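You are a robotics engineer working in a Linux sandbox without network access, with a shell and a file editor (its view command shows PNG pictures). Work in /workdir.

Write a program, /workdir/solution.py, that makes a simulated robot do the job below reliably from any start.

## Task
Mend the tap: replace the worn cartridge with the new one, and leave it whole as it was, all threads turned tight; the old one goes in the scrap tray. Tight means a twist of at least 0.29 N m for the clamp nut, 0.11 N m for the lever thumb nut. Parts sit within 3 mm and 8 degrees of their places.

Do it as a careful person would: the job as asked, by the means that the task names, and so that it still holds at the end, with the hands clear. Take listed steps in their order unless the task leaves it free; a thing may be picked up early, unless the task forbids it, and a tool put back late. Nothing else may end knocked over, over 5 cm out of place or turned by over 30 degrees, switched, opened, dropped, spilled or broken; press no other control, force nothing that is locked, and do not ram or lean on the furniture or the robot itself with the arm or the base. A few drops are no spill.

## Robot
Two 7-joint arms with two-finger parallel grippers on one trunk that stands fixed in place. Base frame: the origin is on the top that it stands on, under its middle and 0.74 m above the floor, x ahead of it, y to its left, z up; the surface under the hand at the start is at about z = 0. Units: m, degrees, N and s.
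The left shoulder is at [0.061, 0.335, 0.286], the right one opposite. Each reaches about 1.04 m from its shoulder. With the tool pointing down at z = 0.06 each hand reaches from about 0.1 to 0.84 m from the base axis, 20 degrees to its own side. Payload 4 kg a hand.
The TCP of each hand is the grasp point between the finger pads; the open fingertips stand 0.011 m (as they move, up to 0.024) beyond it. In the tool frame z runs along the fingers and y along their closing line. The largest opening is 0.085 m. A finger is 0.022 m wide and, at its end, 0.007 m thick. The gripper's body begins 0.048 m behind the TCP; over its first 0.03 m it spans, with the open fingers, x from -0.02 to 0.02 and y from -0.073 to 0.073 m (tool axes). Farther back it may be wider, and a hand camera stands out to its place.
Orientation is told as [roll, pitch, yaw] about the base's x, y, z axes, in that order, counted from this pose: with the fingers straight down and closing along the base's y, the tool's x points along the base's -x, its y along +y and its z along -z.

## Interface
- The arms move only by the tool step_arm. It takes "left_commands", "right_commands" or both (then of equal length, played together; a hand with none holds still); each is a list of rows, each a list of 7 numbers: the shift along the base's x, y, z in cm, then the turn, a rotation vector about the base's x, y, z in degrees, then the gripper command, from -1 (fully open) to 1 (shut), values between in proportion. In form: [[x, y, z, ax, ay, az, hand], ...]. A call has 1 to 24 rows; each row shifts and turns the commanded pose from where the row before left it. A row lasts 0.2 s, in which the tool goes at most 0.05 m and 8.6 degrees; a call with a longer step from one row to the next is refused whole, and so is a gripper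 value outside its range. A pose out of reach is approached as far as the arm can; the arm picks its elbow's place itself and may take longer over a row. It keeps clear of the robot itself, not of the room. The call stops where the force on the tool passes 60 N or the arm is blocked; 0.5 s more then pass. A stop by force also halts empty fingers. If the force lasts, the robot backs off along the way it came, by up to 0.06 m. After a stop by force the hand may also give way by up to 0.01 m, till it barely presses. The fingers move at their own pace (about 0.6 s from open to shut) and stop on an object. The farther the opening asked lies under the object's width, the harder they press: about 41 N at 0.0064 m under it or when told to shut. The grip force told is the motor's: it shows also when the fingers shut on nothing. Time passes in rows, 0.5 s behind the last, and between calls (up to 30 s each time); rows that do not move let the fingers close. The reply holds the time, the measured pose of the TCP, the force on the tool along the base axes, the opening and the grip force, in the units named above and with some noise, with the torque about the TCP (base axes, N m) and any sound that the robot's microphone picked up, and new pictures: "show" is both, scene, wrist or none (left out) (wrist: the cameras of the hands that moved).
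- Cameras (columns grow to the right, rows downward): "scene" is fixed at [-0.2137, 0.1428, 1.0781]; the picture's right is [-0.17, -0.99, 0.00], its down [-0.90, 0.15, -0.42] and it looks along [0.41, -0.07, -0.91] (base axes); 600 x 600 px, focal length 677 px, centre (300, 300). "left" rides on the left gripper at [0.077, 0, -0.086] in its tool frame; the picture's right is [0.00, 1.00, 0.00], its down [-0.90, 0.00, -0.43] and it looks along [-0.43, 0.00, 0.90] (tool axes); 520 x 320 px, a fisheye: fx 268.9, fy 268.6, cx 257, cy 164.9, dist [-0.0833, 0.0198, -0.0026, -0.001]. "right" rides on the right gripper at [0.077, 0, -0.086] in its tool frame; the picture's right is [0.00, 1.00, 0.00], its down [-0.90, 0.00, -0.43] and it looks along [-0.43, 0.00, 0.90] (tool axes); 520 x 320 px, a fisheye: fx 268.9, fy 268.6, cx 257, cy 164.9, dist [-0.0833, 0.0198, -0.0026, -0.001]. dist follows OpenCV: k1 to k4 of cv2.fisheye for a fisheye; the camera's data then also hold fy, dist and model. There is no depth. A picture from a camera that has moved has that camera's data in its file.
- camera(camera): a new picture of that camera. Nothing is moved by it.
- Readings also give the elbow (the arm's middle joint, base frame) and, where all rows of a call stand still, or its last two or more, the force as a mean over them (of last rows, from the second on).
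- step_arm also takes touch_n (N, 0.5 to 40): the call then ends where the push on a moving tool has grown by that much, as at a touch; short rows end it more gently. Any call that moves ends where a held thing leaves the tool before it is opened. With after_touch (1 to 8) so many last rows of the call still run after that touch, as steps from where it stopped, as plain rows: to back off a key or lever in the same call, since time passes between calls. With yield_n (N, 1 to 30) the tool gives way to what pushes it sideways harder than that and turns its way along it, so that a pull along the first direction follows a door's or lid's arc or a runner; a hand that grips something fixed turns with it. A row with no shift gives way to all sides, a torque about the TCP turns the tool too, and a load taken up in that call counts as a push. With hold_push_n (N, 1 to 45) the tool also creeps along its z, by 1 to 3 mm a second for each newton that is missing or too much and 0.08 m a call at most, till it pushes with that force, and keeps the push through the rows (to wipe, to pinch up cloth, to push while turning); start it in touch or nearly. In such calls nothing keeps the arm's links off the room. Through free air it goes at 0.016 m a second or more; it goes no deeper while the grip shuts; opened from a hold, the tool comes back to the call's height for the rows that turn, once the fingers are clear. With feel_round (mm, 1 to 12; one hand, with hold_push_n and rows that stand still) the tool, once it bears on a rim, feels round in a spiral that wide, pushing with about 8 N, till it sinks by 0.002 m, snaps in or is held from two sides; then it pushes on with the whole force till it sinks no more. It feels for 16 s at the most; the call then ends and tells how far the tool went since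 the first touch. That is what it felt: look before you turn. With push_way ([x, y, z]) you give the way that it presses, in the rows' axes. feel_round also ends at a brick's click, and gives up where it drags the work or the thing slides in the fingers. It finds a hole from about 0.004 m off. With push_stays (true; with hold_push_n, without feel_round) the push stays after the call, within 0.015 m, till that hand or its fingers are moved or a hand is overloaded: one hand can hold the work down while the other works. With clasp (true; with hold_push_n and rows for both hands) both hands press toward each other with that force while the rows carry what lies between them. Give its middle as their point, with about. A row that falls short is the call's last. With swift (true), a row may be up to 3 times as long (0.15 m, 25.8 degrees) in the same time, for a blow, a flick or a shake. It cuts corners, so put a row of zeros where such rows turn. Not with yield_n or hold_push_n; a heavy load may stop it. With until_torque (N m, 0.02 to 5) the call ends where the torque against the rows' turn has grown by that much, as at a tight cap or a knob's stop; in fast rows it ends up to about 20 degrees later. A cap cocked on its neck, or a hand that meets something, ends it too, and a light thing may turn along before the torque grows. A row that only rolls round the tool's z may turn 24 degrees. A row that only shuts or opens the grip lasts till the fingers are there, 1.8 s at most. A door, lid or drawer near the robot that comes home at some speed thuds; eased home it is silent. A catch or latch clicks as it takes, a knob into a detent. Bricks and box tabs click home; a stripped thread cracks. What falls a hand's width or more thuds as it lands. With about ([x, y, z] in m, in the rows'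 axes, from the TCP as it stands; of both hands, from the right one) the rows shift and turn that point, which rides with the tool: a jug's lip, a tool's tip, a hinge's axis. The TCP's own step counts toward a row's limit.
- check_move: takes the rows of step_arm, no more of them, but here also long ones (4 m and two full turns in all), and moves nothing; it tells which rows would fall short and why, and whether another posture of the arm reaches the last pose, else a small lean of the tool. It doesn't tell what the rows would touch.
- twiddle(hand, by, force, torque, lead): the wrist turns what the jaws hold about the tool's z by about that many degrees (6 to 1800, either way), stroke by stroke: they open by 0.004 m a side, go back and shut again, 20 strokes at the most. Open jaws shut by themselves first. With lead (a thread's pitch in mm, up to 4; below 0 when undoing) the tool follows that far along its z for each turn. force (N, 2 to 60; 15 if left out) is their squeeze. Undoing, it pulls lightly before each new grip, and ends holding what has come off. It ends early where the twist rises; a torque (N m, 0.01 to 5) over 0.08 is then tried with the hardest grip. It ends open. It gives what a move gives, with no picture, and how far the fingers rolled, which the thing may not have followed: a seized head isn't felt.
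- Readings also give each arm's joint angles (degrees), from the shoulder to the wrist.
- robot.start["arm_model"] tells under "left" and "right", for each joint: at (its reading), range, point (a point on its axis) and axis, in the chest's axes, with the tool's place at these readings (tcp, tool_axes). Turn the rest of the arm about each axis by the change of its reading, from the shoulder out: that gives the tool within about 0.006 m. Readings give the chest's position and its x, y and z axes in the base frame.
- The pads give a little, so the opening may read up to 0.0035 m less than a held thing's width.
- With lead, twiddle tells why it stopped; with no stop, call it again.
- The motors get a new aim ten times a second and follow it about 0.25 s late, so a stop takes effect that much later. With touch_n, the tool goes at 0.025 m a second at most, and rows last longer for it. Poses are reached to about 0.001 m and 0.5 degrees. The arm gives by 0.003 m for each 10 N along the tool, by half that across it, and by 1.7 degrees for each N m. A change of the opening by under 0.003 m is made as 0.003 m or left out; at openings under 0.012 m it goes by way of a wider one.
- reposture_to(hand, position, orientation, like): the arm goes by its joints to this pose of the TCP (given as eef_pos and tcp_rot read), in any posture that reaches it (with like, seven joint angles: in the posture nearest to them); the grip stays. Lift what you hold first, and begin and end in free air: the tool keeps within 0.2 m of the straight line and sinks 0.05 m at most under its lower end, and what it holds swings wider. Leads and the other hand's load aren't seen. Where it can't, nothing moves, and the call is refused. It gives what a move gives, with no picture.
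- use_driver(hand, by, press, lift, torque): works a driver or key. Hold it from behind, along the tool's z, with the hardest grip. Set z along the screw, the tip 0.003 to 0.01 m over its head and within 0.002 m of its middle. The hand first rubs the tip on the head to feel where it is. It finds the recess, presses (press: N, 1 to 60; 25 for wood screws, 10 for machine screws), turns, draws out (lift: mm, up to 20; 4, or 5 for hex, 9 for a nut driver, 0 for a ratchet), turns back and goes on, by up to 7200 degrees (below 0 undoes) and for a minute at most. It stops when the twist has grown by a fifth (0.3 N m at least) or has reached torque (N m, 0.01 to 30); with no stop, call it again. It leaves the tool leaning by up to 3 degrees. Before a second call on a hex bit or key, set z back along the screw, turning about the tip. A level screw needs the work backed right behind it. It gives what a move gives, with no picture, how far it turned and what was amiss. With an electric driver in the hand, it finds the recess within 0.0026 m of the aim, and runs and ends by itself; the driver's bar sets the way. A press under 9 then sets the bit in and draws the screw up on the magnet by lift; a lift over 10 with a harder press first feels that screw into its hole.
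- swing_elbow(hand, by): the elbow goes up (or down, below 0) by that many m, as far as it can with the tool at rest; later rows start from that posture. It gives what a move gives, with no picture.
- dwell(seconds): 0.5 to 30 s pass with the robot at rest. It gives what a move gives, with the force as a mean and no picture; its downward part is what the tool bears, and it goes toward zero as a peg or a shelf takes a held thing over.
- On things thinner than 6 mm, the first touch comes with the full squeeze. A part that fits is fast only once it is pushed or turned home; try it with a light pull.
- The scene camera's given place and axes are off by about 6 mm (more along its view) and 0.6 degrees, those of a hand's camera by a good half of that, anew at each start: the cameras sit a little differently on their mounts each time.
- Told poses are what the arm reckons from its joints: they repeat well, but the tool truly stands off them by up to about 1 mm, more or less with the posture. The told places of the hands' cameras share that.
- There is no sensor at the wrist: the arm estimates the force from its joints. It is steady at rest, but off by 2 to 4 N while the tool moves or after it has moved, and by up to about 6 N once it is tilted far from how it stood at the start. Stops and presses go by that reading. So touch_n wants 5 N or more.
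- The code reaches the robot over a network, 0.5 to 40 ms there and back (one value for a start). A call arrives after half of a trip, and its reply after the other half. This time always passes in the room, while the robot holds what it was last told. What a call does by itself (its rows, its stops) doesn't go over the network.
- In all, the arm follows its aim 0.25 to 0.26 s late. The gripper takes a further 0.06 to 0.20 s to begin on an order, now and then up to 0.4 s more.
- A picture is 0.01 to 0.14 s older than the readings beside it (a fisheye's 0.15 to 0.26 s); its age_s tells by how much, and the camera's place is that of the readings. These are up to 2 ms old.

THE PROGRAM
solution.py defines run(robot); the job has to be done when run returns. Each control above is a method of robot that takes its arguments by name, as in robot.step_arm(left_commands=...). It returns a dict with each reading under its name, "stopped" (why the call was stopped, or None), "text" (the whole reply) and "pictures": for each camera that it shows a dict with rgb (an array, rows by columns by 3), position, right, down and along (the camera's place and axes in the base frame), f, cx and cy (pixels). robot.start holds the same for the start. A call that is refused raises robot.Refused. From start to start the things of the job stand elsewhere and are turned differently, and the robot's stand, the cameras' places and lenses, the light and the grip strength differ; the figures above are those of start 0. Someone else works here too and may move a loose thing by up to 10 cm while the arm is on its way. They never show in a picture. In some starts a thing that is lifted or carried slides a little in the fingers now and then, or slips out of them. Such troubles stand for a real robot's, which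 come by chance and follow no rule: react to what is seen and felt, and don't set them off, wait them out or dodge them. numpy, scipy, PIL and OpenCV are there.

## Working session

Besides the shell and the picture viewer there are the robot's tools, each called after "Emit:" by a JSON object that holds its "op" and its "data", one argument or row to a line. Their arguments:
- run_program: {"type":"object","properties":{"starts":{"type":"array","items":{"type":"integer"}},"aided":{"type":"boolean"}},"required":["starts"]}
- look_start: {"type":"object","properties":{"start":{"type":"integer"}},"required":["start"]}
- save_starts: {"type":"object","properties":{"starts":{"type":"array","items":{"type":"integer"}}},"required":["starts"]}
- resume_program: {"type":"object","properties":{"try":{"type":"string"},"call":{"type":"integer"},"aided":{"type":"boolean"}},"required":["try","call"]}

Start 0 reads:
t: 0.0
left_eef_pos: [0.4551, 0.4411, 0.3427]
left_tcp_rot: [0.0, 0.0, 0.1]
left_contact_force: [0.0, -0.1, 0.1]
left_ft_torque: [0.02, -0.01, 0.0]
left_opening: 0.0852
left_grasp_force: 0.0
left_joint angles: [14.2, 15.2, 40.2, 85.2, -9.8, 83.1, -153.8]
left_elbow: [0.1721, 0.3089, 0.6912]
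right_eef_pos: [0.3726, -0.0523, 0.4517]
right_tcp_rot: [0.0, 0.0, 0.0]
right_contact_force: [0.0, 0.0, 0.0]
right_ft_torque: [0.0, 0.0, 0.0]
right_opening: 0.0852
right_grasp_force: 0.1
right_joint angles: [41.1, 15.3, -0.5, 61.9, 0.1, 102.7, 138.5]
right_elbow: [0.1478, -0.261, 0.692]
chest position: [-0.0002, -0.0001, 0.2858]
chest axes: [[1.0, 0.0004, 0.0], [-0.0004, 1.0, 0.0], [0.0, 0.0, 1.0]]
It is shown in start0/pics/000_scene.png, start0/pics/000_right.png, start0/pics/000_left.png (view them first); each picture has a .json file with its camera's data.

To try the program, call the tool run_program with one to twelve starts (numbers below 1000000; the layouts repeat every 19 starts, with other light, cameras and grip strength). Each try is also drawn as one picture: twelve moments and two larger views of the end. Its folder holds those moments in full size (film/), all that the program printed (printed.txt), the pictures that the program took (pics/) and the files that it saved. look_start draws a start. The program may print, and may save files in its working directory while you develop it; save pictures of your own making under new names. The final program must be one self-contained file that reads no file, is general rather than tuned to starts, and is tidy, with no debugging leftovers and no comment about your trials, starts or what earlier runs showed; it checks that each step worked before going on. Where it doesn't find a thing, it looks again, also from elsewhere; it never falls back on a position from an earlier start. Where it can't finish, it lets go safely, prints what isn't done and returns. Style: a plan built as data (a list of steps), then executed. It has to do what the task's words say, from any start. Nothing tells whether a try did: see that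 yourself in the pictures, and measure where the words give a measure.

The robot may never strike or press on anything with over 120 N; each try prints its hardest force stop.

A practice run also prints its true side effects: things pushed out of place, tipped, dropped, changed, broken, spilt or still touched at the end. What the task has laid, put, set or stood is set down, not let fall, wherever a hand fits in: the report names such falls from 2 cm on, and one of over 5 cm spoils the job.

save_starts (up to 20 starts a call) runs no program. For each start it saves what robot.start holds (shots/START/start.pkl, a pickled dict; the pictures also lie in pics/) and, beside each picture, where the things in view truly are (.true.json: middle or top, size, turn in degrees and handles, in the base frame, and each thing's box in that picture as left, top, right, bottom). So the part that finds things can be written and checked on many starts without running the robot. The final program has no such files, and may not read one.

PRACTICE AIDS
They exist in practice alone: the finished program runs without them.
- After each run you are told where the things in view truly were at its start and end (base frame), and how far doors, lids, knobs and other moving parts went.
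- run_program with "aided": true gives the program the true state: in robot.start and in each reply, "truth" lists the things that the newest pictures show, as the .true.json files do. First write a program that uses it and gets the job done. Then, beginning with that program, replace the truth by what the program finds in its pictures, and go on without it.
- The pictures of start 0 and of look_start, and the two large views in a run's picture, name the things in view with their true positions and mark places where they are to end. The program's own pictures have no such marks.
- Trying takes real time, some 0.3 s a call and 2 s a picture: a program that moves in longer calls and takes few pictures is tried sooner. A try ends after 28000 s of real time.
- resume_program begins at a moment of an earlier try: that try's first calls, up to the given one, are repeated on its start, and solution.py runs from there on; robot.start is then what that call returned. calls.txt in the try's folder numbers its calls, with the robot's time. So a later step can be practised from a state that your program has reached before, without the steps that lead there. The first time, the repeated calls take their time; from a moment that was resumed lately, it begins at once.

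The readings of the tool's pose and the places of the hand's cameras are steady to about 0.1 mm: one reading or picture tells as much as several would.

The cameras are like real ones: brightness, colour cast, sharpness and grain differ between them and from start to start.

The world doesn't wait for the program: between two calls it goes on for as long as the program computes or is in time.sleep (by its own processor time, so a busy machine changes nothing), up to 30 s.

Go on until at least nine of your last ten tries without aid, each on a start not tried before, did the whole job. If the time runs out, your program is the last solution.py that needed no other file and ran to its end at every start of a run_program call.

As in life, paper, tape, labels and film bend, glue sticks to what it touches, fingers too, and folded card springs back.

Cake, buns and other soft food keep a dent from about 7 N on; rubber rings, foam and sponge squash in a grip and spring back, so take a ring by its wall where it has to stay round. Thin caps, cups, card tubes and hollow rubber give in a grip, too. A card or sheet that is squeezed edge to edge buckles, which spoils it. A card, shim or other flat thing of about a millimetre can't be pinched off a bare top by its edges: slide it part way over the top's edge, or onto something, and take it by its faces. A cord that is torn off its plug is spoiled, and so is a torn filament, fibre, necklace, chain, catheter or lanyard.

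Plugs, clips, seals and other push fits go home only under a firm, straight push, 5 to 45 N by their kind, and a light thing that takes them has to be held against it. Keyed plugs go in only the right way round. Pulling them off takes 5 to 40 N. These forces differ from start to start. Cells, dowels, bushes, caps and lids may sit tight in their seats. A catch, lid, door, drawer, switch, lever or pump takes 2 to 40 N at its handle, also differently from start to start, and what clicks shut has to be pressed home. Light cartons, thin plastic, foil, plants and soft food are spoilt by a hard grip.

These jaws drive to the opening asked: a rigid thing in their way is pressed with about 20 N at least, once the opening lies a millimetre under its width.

```bash
cd /workdir; ls -laR . | head -50; cat start0/pics/*.json; nproc; free -g; python3 -V; pip list 2>/dev/null
```

```text
.:
total 16
drwxr-xr-x  4 agent agent 4096 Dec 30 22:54 .
drwxr-xr-x 22 root  root  4096 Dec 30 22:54 ..
drwxr-xr-x  2 agent agent 4096 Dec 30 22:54 pics
drwxr-xr-x  3 agent agent 4096 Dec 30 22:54 start0

./pics:
total 8
drwxr-xr-x 2 agent agent 4096 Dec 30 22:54 .
drwxr-xr-x 4 agent agent 4096 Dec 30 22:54 ..

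./start0:
total 12
drwxr-xr-x 3 agent agent 4096 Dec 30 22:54 .
drwxr-xr-x 4 agent agent 4096 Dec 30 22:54 ..
drwxr-xr-x 2 agent agent 4096 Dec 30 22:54 pics

./start0/pics:
total 844
drwxr-xr-x 2 agent agent   4096 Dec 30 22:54 .
drwxr-xr-x 3 agent agent   4096 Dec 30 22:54 ..
-rw-r--r-- 1 agent agent    272 Jan  1  1970 000_left.json
-rw-r--r-- 1 agent agent 225119 Jan  1  1970 000_left.png
-rw-r--r-- 1 agent agent    274 Jan  1  1970 000_right.json
-rw-r--r-- 1 agent agent 213128 Jan  1  1970 000_right.png
-rw-r--r-- 1 agent agent    197 Jan  1  1970 000_scene.json
-rw-r--r-- 1 agent agent 399406 Jan  1  1970 000_scene.png
{"position": [0.3788, 0.4406, 0.4292], "right": [-0.0005, 1.0, -0.0006], "down": [0.903, 0.0008, 0.4296], "along": [0.4296, -0.0003, -0.903], "f": 268.9, "cx": 257.0, "cy": 164.9, "fy": 268.6, "dist": [-0.0833, 0.0198, -0.0026, -0.001], "model": "fisheye", "age_s": 0.217}{"position": [0.296, -0.0531, 0.5382], "right": [-0.0002, 1.0, -0.0006], "down": [0.9029, 0.0005, 0.4298], "along": [0.4298, -0.0004, -0.9029], "f": 268.9, "cx": 257.0, "cy": 164.9, "fy": 268.6, "dist": [-0.0833, 0.0198, -0.0026, -0.001], "model": "fisheye", "age_s": 0.184}{"position": [-0.2137, 0.1428, 1.0781], "right": [-0.1665, -0.986, 0.0], "down": [-0.8968, 0.1514, -0.4158], "along": [0.41, -0.0692, -0.9095], "f": 676.9, "cx": 300.0, "cy": 300.0, "age_s": 0.096}2
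               total        used        free      shared  buff/cache   available
Mem:               3           0           3           0           0           3
Swap:              0           0           0
Python 3.13.15
```

View /workdir/start0/pics/000_scene.png

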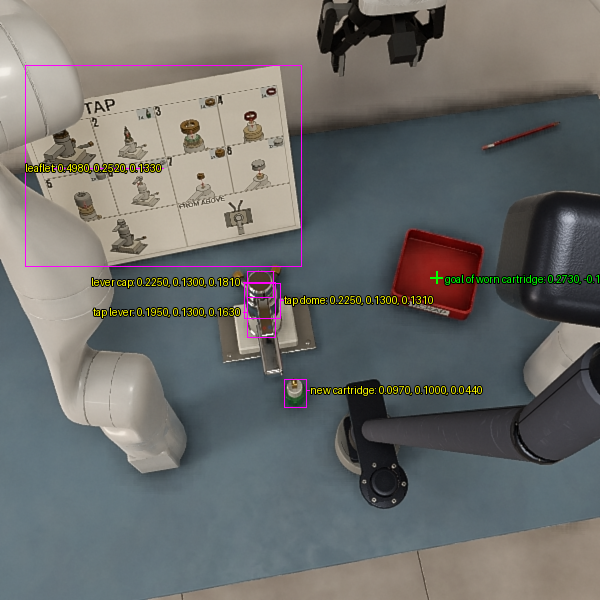

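View /workdir/start0/pics/000_right.png

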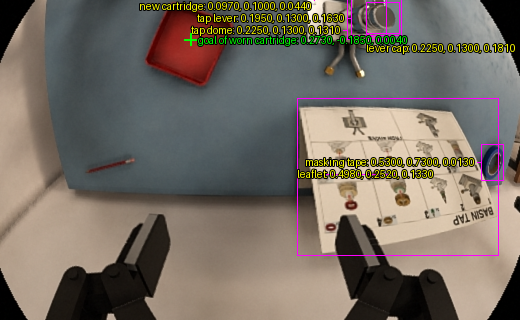

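View /workdir/start0/pics/000_left.png

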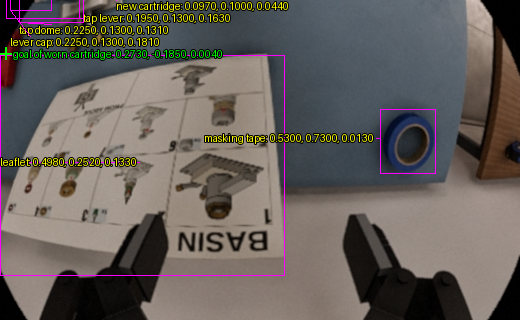

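Emit:
{"op": "save_starts", "data": {
  "starts": [0,1,2,3,4,5,6,7,8,9,10,11,12,13,14,15,16,17,18]
}}

```text
shots/0: start.pkl, pics/000_scene.true.json, pics/000_right.true.json, pics/000_left.true.json
shots/1: start.pkl, pics/000_scene.true.json, pics/000_right.true.json, pics/000_left.true.json
shots/2: start.pkl, pics/000_scene.true.json, pics/000_right.true.json, pics/000_left.true.json
shots/3: start.pkl, pics/000_scene.true.json, pics/000_right.true.json, pics/000_left.true.json
shots/4: start.pkl, pics/000_scene.true.json, pics/000_right.true.json, pics/000_left.true.json
shots/5: start.pkl, pics/000_scene.true.json, pics/000_right.true.json, pics/000_left.true.json
shots/6: start.pkl, pics/000_scene.true.json, pics/000_right.true.json, pics/000_left.true.json
shots/7: start.pkl, pics/000_scene.true.json, pics/000_right.true.json, pics/000_left.true.json
shots/8: start.pkl, pics/000_scene.true.json, pics/000_right.true.json, pics/000_left.true.json
shots/9: start.pkl, pics/000_scene.true.json, pics/000_right.true.json, pics/000_left.true.json
shots/10: start.pkl, pics/000_scene.true.json, pics/000_right.true.json, pics/000_left.true.json
shots/11: start.pkl, pics/000_scene.true.json, pics/000_right.true.json, pics/000_left.true.json
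shots/12: start.pkl, pics/000_scene.true.json, pics/000_right.true.json, pics/000_left.true.json
shots/13: start.pkl, pics/000_scene.true.json, pics/000_right.true.json, pics/000_left.true.json
shots/14: start.pkl, pics/000_scene.true.json, pics/000_right.true.json, pics/000_left.true.json
shots/15: start.pkl, pics/000_scene.true.json, pics/000_right.true.json, pics/000_left.true.json
shots/16: start.pkl, pics/000_scene.true.json, pics/000_right.true.json, pics/000_left.true.json
shots/17: start.pkl, pics/000_scene.true.json, pics/000_right.true.json, pics/000_left.true.json
shots/18: start.pkl, pics/000_scene.true.json, pics/000_right.true.json, pics/000_left.true.json
```

```bash
cd /workdir; ls -R shots/0; cat shots/0/pics/*.true.json; python3 -c "
import pickle
d=pickle.load(open('shots/0/start.pkl','rb'))
for k,v in d.items():
    if k=='pictures':
        for c,p in v.items(): print(c,{a:(b if a!='rgb' else b.shape) for a,b in p.items()})
    else: print(k,repr(v))
import cv2,scipy,numpy; print(cv2.__version__,scipy.__version__,numpy.__version__)
"; python3 -c "import matplotlib" 
```

```text
shots/0:
pics
start.pkl

shots/0/pics:
000_left.json
000_left.png
000_left.true.json
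000_right.json
000_right.png
000_right.true.json
000_scene.json
000_scene.png
000_scene.true.json
{"time_s": 0.0, "things": [{"name": "new cartridge", "centre": [0.097, 0.1, 0.044], "size": [0.042, 0.035, 0.088], "yaw": -7.0, "tilt": 0, "foot_top_z": [0.0, 0.089], "box": [35, -87, 112, -21]}, {"name": "tap lever", "centre": [0.195, 0.13, 0.163], "size": [0.04, 0.1, 0.018], "yaw": -90.0, "tilt": 0, "foot_top_z": [0.154, 0.172], "box": [6, -72, 79, 18]}, {"name": "tap dome", "centre": [0.225, 0.13, 0.131], "size": [0.055, 0.055, 0.038], "yaw": -90.0, "tilt": 0, "foot_top_z": [0.112, 0.151], "box": [19, -50, 83, 22]}, {"name": "lever cap", "centre": [0.225, 0.13, 0.181], "size": [0.037, 0.037, 0.017], "yaw": -90.0, "tilt": 0, "foot_top_z": [0.173, 0.19], "box": [10, -42, 51, 10]}, {"name": "scrap tray", "top": [0.273, -0.185, 0.004], "size": [0.126, 0.126], "yaw": -116.0}, {"name": "leaflet", "centre": [0.498, 0.252, 0.133], "size": [0.42, 0.193, 0.265], "yaw": -87.0, "tilt": 0, "foot_top_z": [0.0, 0.265], "box": [0, 55, 284, 275]}, {"name": "masking tape", "centre": [0.53, 0.73, 0.013], "size": [0.112, 0.112, 0.025], "yaw": -90.0, "tilt": 0, "foot_top_z": [0.0, 0.025], "box": [380, 109, 435, 173]}]}{"time_s": 0.0, "things": [{"name": "new cartridge", "centre": [0.097, 0.1, 0.044], "size": [0.042, 0.035, 0.088], "yaw": -7.0, "tilt": 0, "foot_top_z": [0.0, 0.089], "box": [318, -47, 350, -21]}, {"name": "tap lever", "centre": [0.195, 0.13, 0.163], "size": [0.04, 0.1, 0.018], "yaw": -90.0, "tilt": 0, "foot_top_z": [0.154, 0.172], "box": [351, -34, 401, 35]}, {"name": "tap dome", "centre": [0.225, 0.13, 0.131], "size": [0.055, 0.055, 0.038], "yaw": -90.0, "tilt": 0, "foot_top_z": [0.112, 0.151], "box": [347, -1, 386, 39]}, {"name": "lever cap", "centre": [0.225, 0.13, 0.181], "size":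 [0.037, 0.037, 0.017], "yaw": -90.0, "tilt": 0, "foot_top_z": [0.173, 0.19], "box": [366, 2, 399, 33]}, {"name": "scrap tray", "top": [0.273, -0.185, 0.004], "size": [0.126, 0.126], "yaw": -116.0}, {"name": "leaflet", "centre": [0.498, 0.252, 0.133], "size": [0.42, 0.193, 0.265], "yaw": -87.0, "tilt": 0, "foot_top_z": [0.0, 0.265], "box": [297, 98, 498, 255]}, {"name": "masking tape", "centre": [0.53, 0.73, 0.013], "size": [0.112, 0.112, 0.025], "yaw": -90.0, "tilt": 0, "foot_top_z": [0.0, 0.025], "box": [481, 144, 503, 180]}]}{"time_s": 0.0, "things": [{"name": "new cartridge", "centre": [0.097, 0.1, 0.044], "size": [0.042, 0.035, 0.088], "yaw": -7.0, "tilt": 0, "foot_top_z": [0.0, 0.089], "box": [284, 379, 306, 407]}, {"name": "tap lever", "centre": [0.195, 0.13, 0.163], "size": [0.04, 0.1, 0.018], "yaw": -90.0, "tilt": 0, "foot_top_z": [0.154, 0.172], "box": [247, 282, 275, 337]}, {"name": "tap dome", "centre": [0.225, 0.13, 0.131], "size": [0.055, 0.055, 0.038], "yaw": -90.0, "tilt": 0, "foot_top_z": [0.112, 0.151], "box": [244, 283, 280, 318]}, {"name": "lever cap", "centre": [0.225, 0.13, 0.181], "size": [0.037, 0.037, 0.017], "yaw": -90.0, "tilt": 0, "foot_top_z": [0.173, 0.19], "box": [247, 271, 273, 297]}, {"name": "scrap tray", "top": [0.273, -0.185, 0.004], "size": [0.126, 0.126], "yaw": -116.0}, {"name": "leaflet", "centre": [0.498, 0.252, 0.133], "size": [0.42, 0.193, 0.265], "yaw": -87.0, "tilt": 0, "foot_top_z": [0.0, 0.265], "box": [25, 65, 301, 266]}, {"name": "masking tape", "centre": [0.53, 0.73, 0.013], "size": [0.112, 0.112, 0.025], "yaw": -90.0, "tilt": 0, "foot_top_z": [0.0, 0.025]}]}stopped None
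text 't: 0.0\nleft_eef_pos: [0.4551, 0.4411, 0.3427]\nleft_tcp_rot: [0.0, 0.0, 0.1]\nleft_contact_force: [0.0, -0.1, 0.1]\nleft_ft_torque: [0.02, -0.01, 0.0]\nleft_opening: 0.0852\nleft_grasp_force: 0.0\nleft_joint angles: [14.2, 15.2, 40.2, 85.2, -9.8, 83.1, -153.8]\nleft_elbow: [0.1721, 0.3089, 0.6912]\nright_eef_pos: [0.3726, -0.0523, 0.4517]\nright_tcp_rot: [0.0, 0.0, 0.0]\nright_contact_force: [0.0, 0.0, 0.0]\nright_ft_torque: [0.0, 0.0, 0.0]\nright_opening: 0.0852\nright_grasp_force: 0.1\nright_joint angles: [41.1, 15.3, -0.5, 61.9, 0.1, 102.7, 138.5]\nright_elbow: [0.1478, -0.261, 0.692]\nchest position: [-0.0002, -0.0001, 0.2858]\nchest axes: [[1.0, 0.0004, 0.0], [-0.0004, 1.0, 0.0], [0.0, 0.0, 1.0]]'
t 0.0
left_eef_pos [0.4551, 0.4411, 0.3427]
left_tcp_rot [0.0, 0.0, 0.1]
left_contact_force [0.0, -0.1, 0.1]
left_ft_torque [0.02, -0.01, 0.0]
left_opening 0.0852
left_grasp_force 0.0
left_joint angles [14.2, 15.2, 40.2, 85.2, -9.8, 83.1, -153.8]
left_elbow [0.1721, 0.3089, 0.6912]
right_eef_pos [0.3726, -0.0523, 0.4517]
right_tcp_rot [0.0, 0.0, 0.0]
right_contact_force [0.0, 0.0, 0.0]
right_ft_torque [0.0, 0.0, 0.0]
right_opening 0.0852
right_grasp_force 0.1
right_joint angles [41.1, 15.3, -0.5, 61.9, 0.1, 102.7, 138.5]
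right_elbow [0.1478, -0.261, 0.692]
chest position [-0.0002, -0.0001, 0.2858]
chest axes [[1.0, 0.0004, 0.0], [-0.0004, 1.0, 0.0], [0.0, 0.0, 1.0]]
scene {'position': array([-0.2137,  0.1428,  1.0781]), 'right': array([-0.1665, -0.986 ,  0.    ]), 'down': array([-0.8968,  0.1514, -0.4158]), 'along': array([ 0.41  , -0.0692, -0.9095]), 'f': 676.9, 'cx': 300.0, 'cy': 300.0, 'age_s': 0.096, 'rgb': (600, 600, 3)}
right {'position': array([ 0.296 , -0.0531,  0.5382]), 'right': array([-2.e-04,  1.e+00, -6.e-04]), 'down': array([9.029e-01, 5.000e-04, 4.298e-01]), 'along': array([ 4.298e-01, -4.000e-04, -9.029e-01]), 'f': 268.9, 'cx': 257.0, 'cy': 164.9, 'fy': 268.6, 'dist': array([-0.0833,  0.0198, -0.0026, -0.001 ]), 'model': 'fisheye', 'age_s': 0.184, 'rgb': (320, 520, 3)}
left {'position': array([0.3788, 0.4406, 0.4292]), 'right': array([-5.e-04,  1.e+00, -6.e-04]), 'down': array([9.030e-01, 8.000e-04, 4.296e-01]), 'along': array([ 4.296e-01, -3.000e-04, -9.030e-01]), 'f': 268.9, 'cx': 257.0, 'cy': 164.9, 'fy': 268.6, 'dist': array([-0.0833,  0.0198, -0.0026, -0.001 ]), 'model': 'fisheye', 'age_s': 0.217, 'rgb': (320, 520, 3)}
arm_model {'left': {'at': [14.16, 15.2, 40.23, 85.25, -9.81, 83.12, -153.78], 'range': [[-175.0, 175.0], [-126.0, 126.0], [-175.0, 175.0], [2.0, 145.0], [-175.0, 175.0], [-117.0, 117.0], [-175.0, 175.0]], 'point': [[0.06, 0.33, -0.1283], [0.0613, 0.3352, 0.0], [0.1164, 0.3279, 0.2031], [0.1725, 0.3087, 0.405], [0.3607, 0.3946, 0.379], [0.4551, 0.4409, 0.3664], [0.4553, 0.4408, 0.1989]], 'axis': [[0.0, 0.0, -1.0], [0.2446, 0.9696, 0.0], [0.2542, -0.0641, 0.965], [-0.4176, 0.8927, 0.1693], [0.8904, 0.4392, -0.1195], [-0.4424, 0.8968, 0.0001], [0.0002, 0.0002, -1.0]], 'slides': [False, False, False, False, False, False, False], 'tcp': [0.4553, 0.4409, 0.0569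], 'tool_axes': [[-1.0, -0.0006, -0.0002], [-0.0006, 1.0, 0.0002], [0.0002, 0.0002, -1.0]]}, 'right': {'at': [41.06, 15.35, -0.54, 61.9, 0.15, 102.72, 138.46], 'range': [[-175.0, 175.0], [-126.0, 126.0], [-175.0, 175.0], [2.0, 145.0], [-175.0, 175.0], [-117.0, 117.0], [-175.0, 175.0]], 'point': [[0.06, -0.33, -0.1283], [0.0635, -0.3341, 0.0], [0.1097, -0.3023, 0.2029], [0.1475, -0.2609, 0.4058], [0.2954, -0.1213, 0.4518], [0.3726, -0.0527, 0.4752], [0.3725, -0.0525, 0.3077]], 'axis': [[0.0, 0.0, 1.0], [-0.6568, 0.754, 0.0], [-0.1996, -0.1739, -0.9643], [-0.6636, 0.7481, 0.0025], [-0.73, -0.6469, -0.2207], [-0.6632, 0.7484, 0.0], [-0.0004, -0.0003, 1.0]], 'slides': [False, False, False, False, False, False, False], 'tcp': [0.3726, -0.0525, 0.1657], 'tool_axes': [[-1.0, -0.0002, -0.0004], [-0.0002, 1.0, 0.0003], [0.0004, 0.0003, -1.0]]}}
4.12.0 1.16.1 2.3.5Traceback (most recent call last):
  File "<string>", line 1, in <module>
    import matplotlib
ModuleNotFoundError: No module named 'matplotlib'
```

```bash
cd /workdir; mkdir -p dev; cat > dev/mont.py <<'E'
import pickle,json,cv2,numpy as np,glob
ims=[]
for s in range(19):
    d=pickle.load(open(f'shots/{s}/start.pkl','rb'))
    im=d['pictures']['scene']['rgb'][:,:,::-1].copy()
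    cv2.putText(im,str(s),(10,30),0,1,(0,255,255),2)
    ims.append(im)
    t=json.load(open(f'shots/{s}/pics/000_scene.true.json'))
    print(s,d['left_eef_pos'],d['right_eef_pos'],d['left_tcp_rot'],d['right_tcp_rot'],d['chest position'],d['pictures']['scene']['position'],list(d['pictures']))
    for th in t['things']:
        print('    ',th['name'],th.get('centre',th.get('top')),th['size'],th['yaw'],th.get('foot_top_z'))
ims.append(ims[0]*0)
for k in range(0,20,6):
    g=ims[k:k+6]
    while len(g)<6:g.append(ims[0]*0)
    cv2.imwrite(f'dev/m{k}.png',np.vstack([np.hstack(g[:3]),np.hstack(g[3:])]))
E
python3 dev/mont.py
```

```text
0 [0.4551, 0.4411, 0.3427] [0.3726, -0.0523, 0.4517] [0.0, 0.0, 0.1] [0.0, 0.0, 0.0] [-0.0002, -0.0001, 0.2858] [-0.2137  0.1428  1.0781] ['scene', 'right', 'left']
     new cartridge [0.097, 0.1, 0.044] [0.042, 0.035, 0.088] -7.0 [0.0, 0.089]
     tap lever [0.195, 0.13, 0.163] [0.04, 0.1, 0.018] -90.0 [0.154, 0.172]
     tap dome [0.225, 0.13, 0.131] [0.055, 0.055, 0.038] -90.0 [0.112, 0.151]
     lever cap [0.225, 0.13, 0.181] [0.037, 0.037, 0.017] -90.0 [0.173, 0.19]
     scrap tray [0.273, -0.185, 0.004] [0.126, 0.126] -116.0 None
     leaflet [0.498, 0.252, 0.133] [0.42, 0.193, 0.265] -87.0 [0.0, 0.265]
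     masking tape [0.53, 0.73, 0.013] [0.112, 0.112, 0.025] -90.0 [0.0, 0.025]
1 [0.4197, 0.4046, 0.353] [0.3761, 0.0181, 0.3447] [0.0, -0.1, 0.1] [-0.1, 0.0, -0.1] [0.0, 0.0001, 0.2858] [-0.0065 -0.0958  1.0784] ['scene', 'right', 'left']
     new cartridge [0.126, 0.127, 0.044] [0.042, 0.035, 0.088] -168.0 [0.0, 0.089]
     tap lever [0.245, 0.18, 0.163] [0.04, 0.1, 0.018] -90.0 [0.154, 0.172]
     tap dome [0.275, 0.18, 0.131] [0.055, 0.055, 0.038] -90.0 [0.112, 0.151]
     lever cap [0.275, 0.18, 0.181] [0.037, 0.037, 0.017] -90.0 [0.173, 0.19]
     scrap tray [0.173, -0.164, 0.004] [0.126, 0.126] -74.0 None
     leaflet [0.521, 0.163, 0.133] [0.42, 0.193, 0.265] -86.0 [0.0, 0.265]
     scrap tray [0.173, -0.164, 0.018] [0.14, 0.14, 0.035] -74.0 [0.0, 0.035]
2 [0.379, 0.4937, 0.4135] [0.3725, 0.0562, 0.3224] [0.0, 0.0, -0.1] [0.1, -0.1, 0.0] [-0.0, -0.0, 0.2858] [-0.1968 -0.2017  0.9542] ['scene', 'right', 'left']
     new cartridge [0.213, 0.089, 0.044] [0.042, 0.035, 0.088] -91.0 [0.0, 0.089]
     tap lever [0.245, 0.28, 0.163] [0.04, 0.1, 0.018] -90.0 [0.154, 0.172]
     tap dome [0.275, 0.28, 0.131] [0.055, 0.055, 0.038] -90.0 [0.112, 0.151]
     lever cap [0.275, 0.28, 0.181] [0.037, 0.037, 0.017] -90.0 [0.173, 0.19]
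     scrap tray [0.238, -0.078, 0.004] [0.126, 0.126] -117.0 None
     leaflet [0.508, 0.402, 0.133] [0.42, 0.193, 0.265] -92.0 [0.0, 0.265]
     scrap tray [0.238, -0.078, 0.018] [0.14, 0.14, 0.035] -117.0 [0.0, 0.035]
3 [0.2791, 0.2517, 0.4447] [0.3653, -0.0891, 0.4418] [0.0, 0.1, 0.0] [-0.1, 0.0, 0.0] [-0.0, 0.0, 0.2858] [-0.0338 -0.0341  0.9874] ['scene', 'right', 'left']
     new cartridge [0.33, -0.011, 0.044] [0.042, 0.035, 0.088] 83.0 [0.0, 0.089]
     tap lever [0.295, 0.13, 0.163] [0.04, 0.1, 0.018] -90.0 [0.154, 0.172]
     tap dome [0.325, 0.13, 0.131] [0.055, 0.055, 0.038] -90.0 [0.112, 0.151]
     lever cap [0.325, 0.13, 0.181] [0.037, 0.037, 0.017] -90.0 [0.173, 0.19]
     scrap tray [0.173, -0.03, 0.004] [0.126, 0.126] -143.0 None
4 [0.3624, 0.4758, 0.3984] [0.3762, 0.001, 0.322] [0.0, 0.0, 0.0] [0.1, 0.1, -0.1] [-0.0001, -0.0001, 0.2861] [-0.1469  0.2452  1.0306] ['scene', 'right', 'left']
     new cartridge [0.125, 0.233, 0.044] [0.042, 0.035, 0.088] 169.0 [0.0, 0.089]
     tap lever [0.195, 0.13, 0.163] [0.04, 0.1, 0.018] -90.0 [0.154, 0.172]
     tap dome [0.225, 0.13, 0.131] [0.055, 0.055, 0.038] -90.0 [0.112, 0.151]
     lever cap [0.225, 0.13, 0.181] [0.037, 0.037, 0.017] -90.0 [0.173, 0.19]
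     scrap tray [0.158, -0.054, 0.004] [0.126, 0.126] -69.0 None
     leaflet [0.517, 0.119, 0.133] [0.42, 0.193, 0.265] -90.0 [0.0, 0.265]
     scrap tray [0.158, -0.054, 0.018] [0.14, 0.14, 0.035] -69.0 [0.0, 0.035]
5 [0.4281, 0.4581, 0.3988] [0.3724, 0.051, 0.3417] [0.0, -0.2, 0.0] [0.0, 0.0, 0.1] [0.0, -0.0002, 0.2858] [0.0604 0.138  1.0567] ['scene', 'right', 'left']
     new cartridge [0.219, 0.17, 0.044] [0.042, 0.035, 0.088] 166.0 [0.0, 0.089]
     tap lever [0.295, 0.23, 0.163] [0.04, 0.1, 0.018] -90.0 [0.154, 0.172]
     tap dome [0.325, 0.23, 0.131] [0.055, 0.055, 0.038] -90.0 [0.112, 0.151]
     lever cap [0.325, 0.23, 0.181] [0.037, 0.037, 0.017] -90.0 [0.173, 0.19]
     scrap tray [0.331, -0.015, 0.004] [0.126, 0.126] 78.0 None
     scrap tray [0.331, -0.015, 0.018] [0.14, 0.14, 0.035] 78.0 [0.0, 0.035]
     leaflet [0.561, 0.286, 0.133] [0.42, 0.193, 0.265] -80.0 [0.0, 0.265]
6 [0.3342, 0.4283, 0.4433] [0.376, 0.0035, 0.4434] [0.0, -0.1, 0.0] [-0.2, 0.1, 0.2] [-0.0001, -0.0, 0.2858] [-0.0697 -0.0215  1.1055] ['scene', 'right', 'left']
     new cartridge [0.109, 0.124, 0.044] [0.042, 0.035, 0.088] -61.0 [0.0, 0.089]
     tap lever [0.195, 0.23, 0.163] [0.04, 0.1, 0.018] -90.0 [0.154, 0.172]
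     tap dome [0.225, 0.23, 0.131] [0.055, 0.055, 0.038] -90.0 [0.112, 0.151]
     lever cap [0.225, 0.23, 0.181] [0.037, 0.037, 0.017] -90.0 [0.173, 0.19]
     scrap tray [0.308, -0.084, 0.004] [0.126, 0.126] -125.0 None
     leaflet [0.48, 0.265, 0.133] [0.42, 0.193, 0.265] -86.0 [0.0, 0.265]
     scrap tray [0.308, -0.084, 0.018] [0.14, 0.14, 0.035] -125.0 [0.0, 0.035]
7 [0.308, 0.448, 0.4293] [0.3696, 0.0699, 0.418] [0.0, 0.0, 0.1] [0.1, -0.2, 0.1] [-0.0, 0.0002, 0.2858] [-0.1193  0.0928  1.3871] ['scene', 'right', 'left']
     new cartridge [0.281, 0.367, 0.044] [0.042, 0.035, 0.088] -147.0 [0.0, 0.089]
     tap lever [0.245, 0.23, 0.163] [0.04, 0.1, 0.018] -90.0 [0.154, 0.172]
     tap dome [0.275, 0.23, 0.131] [0.055, 0.055, 0.038] -90.0 [0.112, 0.151]
     lever cap [0.275, 0.23, 0.181] [0.037, 0.037, 0.017] -90.0 [0.173, 0.19]
     scrap tray [0.267, -0.066, 0.004] [0.126, 0.126] -9.0 None
     scrap tray [0.267, -0.066, 0.018] [0.14, 0.14, 0.035] -9.0 [0.0, 0.035]
     leaflet [0.56, 0.298, 0.133] [0.42, 0.193, 0.265] -90.0 [0.0, 0.265]
8 [0.435, 0.1488, 0.3493] [0.3364, -0.1675, 0.4391] [-0.1, 0.0, -0.1] [0.1, -0.1, 0.1] [0.0001, 0.0, 0.2857] [-0.1505 -0.4468  0.883 ] ['scene', 'right', 'left']
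     new cartridge [0.345, -0.052, 0.044] [0.042, 0.035, 0.088] 24.0 [0.0, 0.089]
     tap lever [0.295, 0.08, 0.163] [0.04, 0.1, 0.018] -90.0 [0.154, 0.172]
     tap dome [0.325, 0.08, 0.131] [0.055, 0.055, 0.038] -90.0 [0.112, 0.151]
     lever cap [0.325, 0.08, 0.181] [0.037, 0.037, 0.017] -90.0 [0.173, 0.19]
     scrap tray [0.335, -0.269, 0.004] [0.126, 0.126] -70.0 None
     leaflet [0.592, 0.194, 0.133] [0.42, 0.193, 0.265] -91.0 [0.0, 0.265]
     scrap tray [0.335, -0.269, 0.018] [0.14, 0.14, 0.035] -70.0 [0.0, 0.035]
9 [0.408, 0.5923, 0.3668] [0.372, 0.0579, 0.3543] [0.0, 0.0, 0.0] [0.0, 0.0, 0.0] [-0.0001, -0.0002, 0.2858] [-0.1318  0.1497  1.1048] ['scene', 'right', 'left']
     new cartridge [0.141, 0.085, 0.044] [0.042, 0.035, 0.088] 65.0 [0.0, 0.089]
     tap lever [0.145, 0.23, 0.163] [0.04, 0.1, 0.018] -90.0 [0.154, 0.172]
     tap dome [0.175, 0.23, 0.131] [0.055, 0.055, 0.038] -90.0 [0.112, 0.151]
     lever cap [0.175, 0.23, 0.181] [0.037, 0.037, 0.017] -90.0 [0.173, 0.19]
     scrap tray [0.195, -0.069, 0.004] [0.126, 0.126] 141.0 None
     leaflet [0.432, 0.245, 0.133] [0.42, 0.193, 0.265] -86.0 [0.0, 0.265]
     scrap tray [0.195, -0.069, 0.018] [0.14, 0.14, 0.035] 141.0 [0.0, 0.035]
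     masking tape [0.48, 0.83, 0.013] [0.112, 0.112, 0.025] -90.0 [0.0, 0.025]
10 [0.3576, 0.5154, 0.3607] [0.3758, 0.0233, 0.3906] [0.0, 0.0, 0.0] [0.0, 0.0, 0.0] [-0.0, 0.0001, 0.2858] [-0.0486  0.0729  1.0534] ['scene', 'right', 'left']
     new cartridge [0.194, 0.137, 0.044] [0.042, 0.035, 0.088] -50.0 [0.0, 0.089]
     tap lever [0.295, 0.23, 0.163] [0.04, 0.1, 0.018] -90.0 [0.154, 0.172]
     tap dome [0.325, 0.23, 0.131] [0.055, 0.055, 0.038] -90.0 [0.112, 0.151]
     lever cap [0.325, 0.23, 0.181] [0.037, 0.037, 0.017] -90.0 [0.173, 0.19]
     scrap tray [0.196, -0.109, 0.004] [0.126, 0.126] -120.0 None
     leaflet [0.605, 0.162, 0.133] [0.42, 0.193, 0.265] -92.0 [0.0, 0.265]
     scrap tray [0.196, -0.109, 0.018] [0.14, 0.14, 0.035] -120.0 [0.0, 0.035]
11 [0.3287, 0.1834, 0.4225] [0.3658, -0.0877, 0.3543] [0.0, 0.0, 0.1] [0.0, 0.0, 0.0] [0.0, 0.0001, 0.2857] [-0.1491 -0.3803  0.8678] ['scene', 'right', 'left']
     new cartridge [0.374, -0.004, 0.044] [0.042, 0.035, 0.088] 131.0 [0.0, 0.089]
     tap lever [0.295, 0.13, 0.163] [0.04, 0.1, 0.018] -90.0 [0.154, 0.172]
     tap dome [0.325, 0.13, 0.131] [0.055, 0.055, 0.038] -90.0 [0.112, 0.151]
     lever cap [0.325, 0.13, 0.181] [0.037, 0.037, 0.017] -90.0 [0.173, 0.19]
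     scrap tray [0.205, -0.092, 0.004] [0.126, 0.126] 46.0 None
     scrap tray [0.205, -0.092, 0.018] [0.14, 0.14, 0.035] 46.0 [0.0, 0.035]
     leaflet [0.587, 0.241, 0.133] [0.42, 0.193, 0.265] -95.0 [0.0, 0.265]
12 [0.2847, 0.2459, 0.4341] [0.373, -0.05, 0.4198] [0.0, 0.0, 0.0] [0.0, 0.0, 0.0] [-0.0, 0.0, 0.2859] [0.0194 0.0179 1.0167] ['scene', 'right', 'left']
     new cartridge [0.28, 0.033, 0.044] [0.042, 0.035, 0.088] 16.0 [0.0, 0.089]
     tap lever [0.245, 0.18, 0.163] [0.04, 0.1, 0.018] -90.0 [0.154, 0.172]
     tap dome [0.275, 0.18, 0.131] [0.055, 0.055, 0.038] -90.0 [0.112, 0.151]
     lever cap [0.275, 0.18, 0.181] [0.037, 0.037, 0.017] -90.0 [0.173, 0.19]
     scrap tray [0.282, -0.142, 0.004] [0.126, 0.126] -87.0 None
     leaflet [0.524, 0.102, 0.133] [0.42, 0.193, 0.265] -93.0 [0.0, 0.265]
     scrap tray [0.282, -0.142, 0.018] [0.14, 0.14, 0.035] -87.0 [0.0, 0.035]
13 [0.3946, 0.4309, 0.359] [0.3699, 0.0672, 0.3796] [0.0, 0.0, 0.2] [0.0, -0.1, 0.0] [0.0001, -0.0001, 0.2858] [-0.1376 -0.4048  0.8086] ['scene', 'right', 'left']
     new cartridge [0.249, 0.056, 0.044] [0.042, 0.035, 0.088] 171.0 [0.0, 0.089]
     tap lever [0.245, 0.23, 0.163] [0.04, 0.1, 0.018] -90.0 [0.154, 0.172]
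     tap dome [0.275, 0.23, 0.131] [0.055, 0.055, 0.038] -90.0 [0.112, 0.151]
     lever cap [0.275, 0.23, 0.181] [0.037, 0.037, 0.017] -90.0 [0.173, 0.19]
     scrap tray [0.168, -0.096, 0.004] [0.126, 0.126] -86.0 None
     leaflet [0.496, 0.186, 0.133] [0.42, 0.193, 0.265] -93.0 [0.0, 0.265]
14 [0.3648, 0.2807, 0.3792] [0.366, -0.0856, 0.4298] [0.2, 0.0, 0.1] [0.1, 0.0, 0.0] [-0.0001, 0.0001, 0.2861] [-0.1203 -0.3135  0.9709] ['scene', 'right', 'left']
     new cartridge [0.244, -0.057, 0.044] [0.042, 0.035, 0.088] -70.0 [0.0, 0.089]
     tap lever [0.295, 0.18, 0.163] [0.04, 0.1, 0.018] -90.0 [0.154, 0.172]
     tap dome [0.325, 0.18, 0.131] [0.055, 0.055, 0.038] -90.0 [0.112, 0.151]
     lever cap [0.325, 0.18, 0.181] [0.037, 0.037, 0.017] -90.0 [0.173, 0.19]
     scrap tray [0.435, -0.159, 0.004] [0.126, 0.126] -108.0 None
     leaflet [0.587, 0.263, 0.133] [0.42, 0.193, 0.265] -93.0 [0.0, 0.265]
     scrap tray [0.435, -0.159, 0.018] [0.14, 0.14, 0.035] -108.0 [0.0, 0.035]
15 [0.3614, 0.1034, 0.3967] [0.3207, -0.1964, 0.4465] [0.0, 0.0, 0.0] [0.0, 0.0, 0.1] [0.0001, -0.0, 0.2859] [-0.1049 -0.1282  1.0284] ['scene', 'right', 'left']
     new cartridge [0.174, -0.082, 0.044] [0.042, 0.035, 0.088] -130.0 [0.0, 0.089]
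     tap lever [0.195, 0.08, 0.163] [0.04, 0.1, 0.018] -90.0 [0.154, 0.172]
     tap dome [0.225, 0.08, 0.131] [0.055, 0.055, 0.038] -90.0 [0.112, 0.151]
     lever cap [0.225, 0.08, 0.181] [0.037, 0.037, 0.017] -90.0 [0.173, 0.19]
     scrap tray [0.271, -0.239, 0.004] [0.126, 0.126] -76.0 None
     leaflet [0.505, 0.034, 0.133] [0.42, 0.193, 0.265] -92.0 [0.0, 0.265]
     scrap tray [0.271, -0.239, 0.018] [0.14, 0.14, 0.035] -76.0 [0.0, 0.035]
16 [0.3539, 0.2942, 0.4068] [0.4579, -0.0409, 0.3902] [-0.1, -0.1, 0.2] [0.0, 0.0, 0.0] [-0.0001, -0.0001, 0.286] [0.0521 0.1814 1.0149] ['scene', 'right', 'left']
     new cartridge [0.278, 0.033, 0.044] [0.042, 0.035, 0.088] -134.0 [0.0, 0.089]
     tap lever [0.245, 0.18, 0.163] [0.04, 0.1, 0.018] -90.0 [0.154, 0.172]
     tap dome [0.275, 0.18, 0.131] [0.055, 0.055, 0.038] -90.0 [0.112, 0.151]
     lever cap [0.275, 0.18, 0.181] [0.037, 0.037, 0.017] -90.0 [0.173, 0.19]
     scrap tray [0.272, -0.113, 0.004] [0.126, 0.126] -105.0 None
     leaflet [0.559, 0.122, 0.133] [0.42, 0.193, 0.265] -92.0 [0.0, 0.265]
     scrap tray [0.272, -0.113, 0.018] [0.14, 0.14, 0.035] -105.0 [0.0, 0.035]
17 [0.3611, 0.4839, 0.3715] [0.3732, 0.0454, 0.3221] [0.0, 0.0, 0.0] [0.0, 0.0, 0.0] [0.0, 0.0, 0.2859] [0.0265 0.2497 1.0187] ['scene', 'right', 'left']
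     new cartridge [0.338, 0.065, 0.044] [0.042, 0.035, 0.088] 109.0 [0.0, 0.089]
     tap lever [0.295, 0.23, 0.163] [0.04, 0.1, 0.018] -90.0 [0.154, 0.172]
     tap dome [0.325, 0.23, 0.131] [0.055, 0.055, 0.038] -90.0 [0.112, 0.151]
     lever cap [0.325, 0.23, 0.181] [0.037, 0.037, 0.017] -90.0 [0.173, 0.19]
     scrap tray [0.185, 0.007, 0.004] [0.126, 0.126] -113.0 None
     leaflet [0.551, 0.136, 0.133] [0.42, 0.193, 0.265] -104.0 [0.0, 0.265]
     scrap tray [0.185, 0.007, 0.018] [0.14, 0.14, 0.035] -113.0 [0.0, 0.035]
18 [0.4298, 0.1628, 0.3556] [0.3307, -0.1786, 0.3913] [0.0, 0.0, 0.0] [-0.1, 0.1, 0.1] [-0.0001, -0.0, 0.2859] [0.0564 0.9582 0.8228] ['scene', 'right', 'left']
     new cartridge [0.253, -0.061, 0.044] [0.042, 0.035, 0.088] -29.0 [0.0, 0.089]
     tap lever [0.295, 0.08, 0.163] [0.04, 0.1, 0.018] -90.0 [0.154, 0.172]
     tap dome [0.325, 0.08, 0.131] [0.055, 0.055, 0.038] -90.0 [0.112, 0.151]
     lever cap [0.325, 0.08, 0.181] [0.037, 0.037, 0.017] -90.0 [0.173, 0.19]
     scrap tray [0.284, -0.225, 0.004] [0.126, 0.126] -97.0 None
     leaflet [0.555, 0.029, 0.133] [0.42, 0.193, 0.265] -100.0 [0.0, 0.265]
     scrap tray [0.284, -0.225, 0.018] [0.14, 0.14, 0.035] -97.0 [0.0, 0.035]
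```

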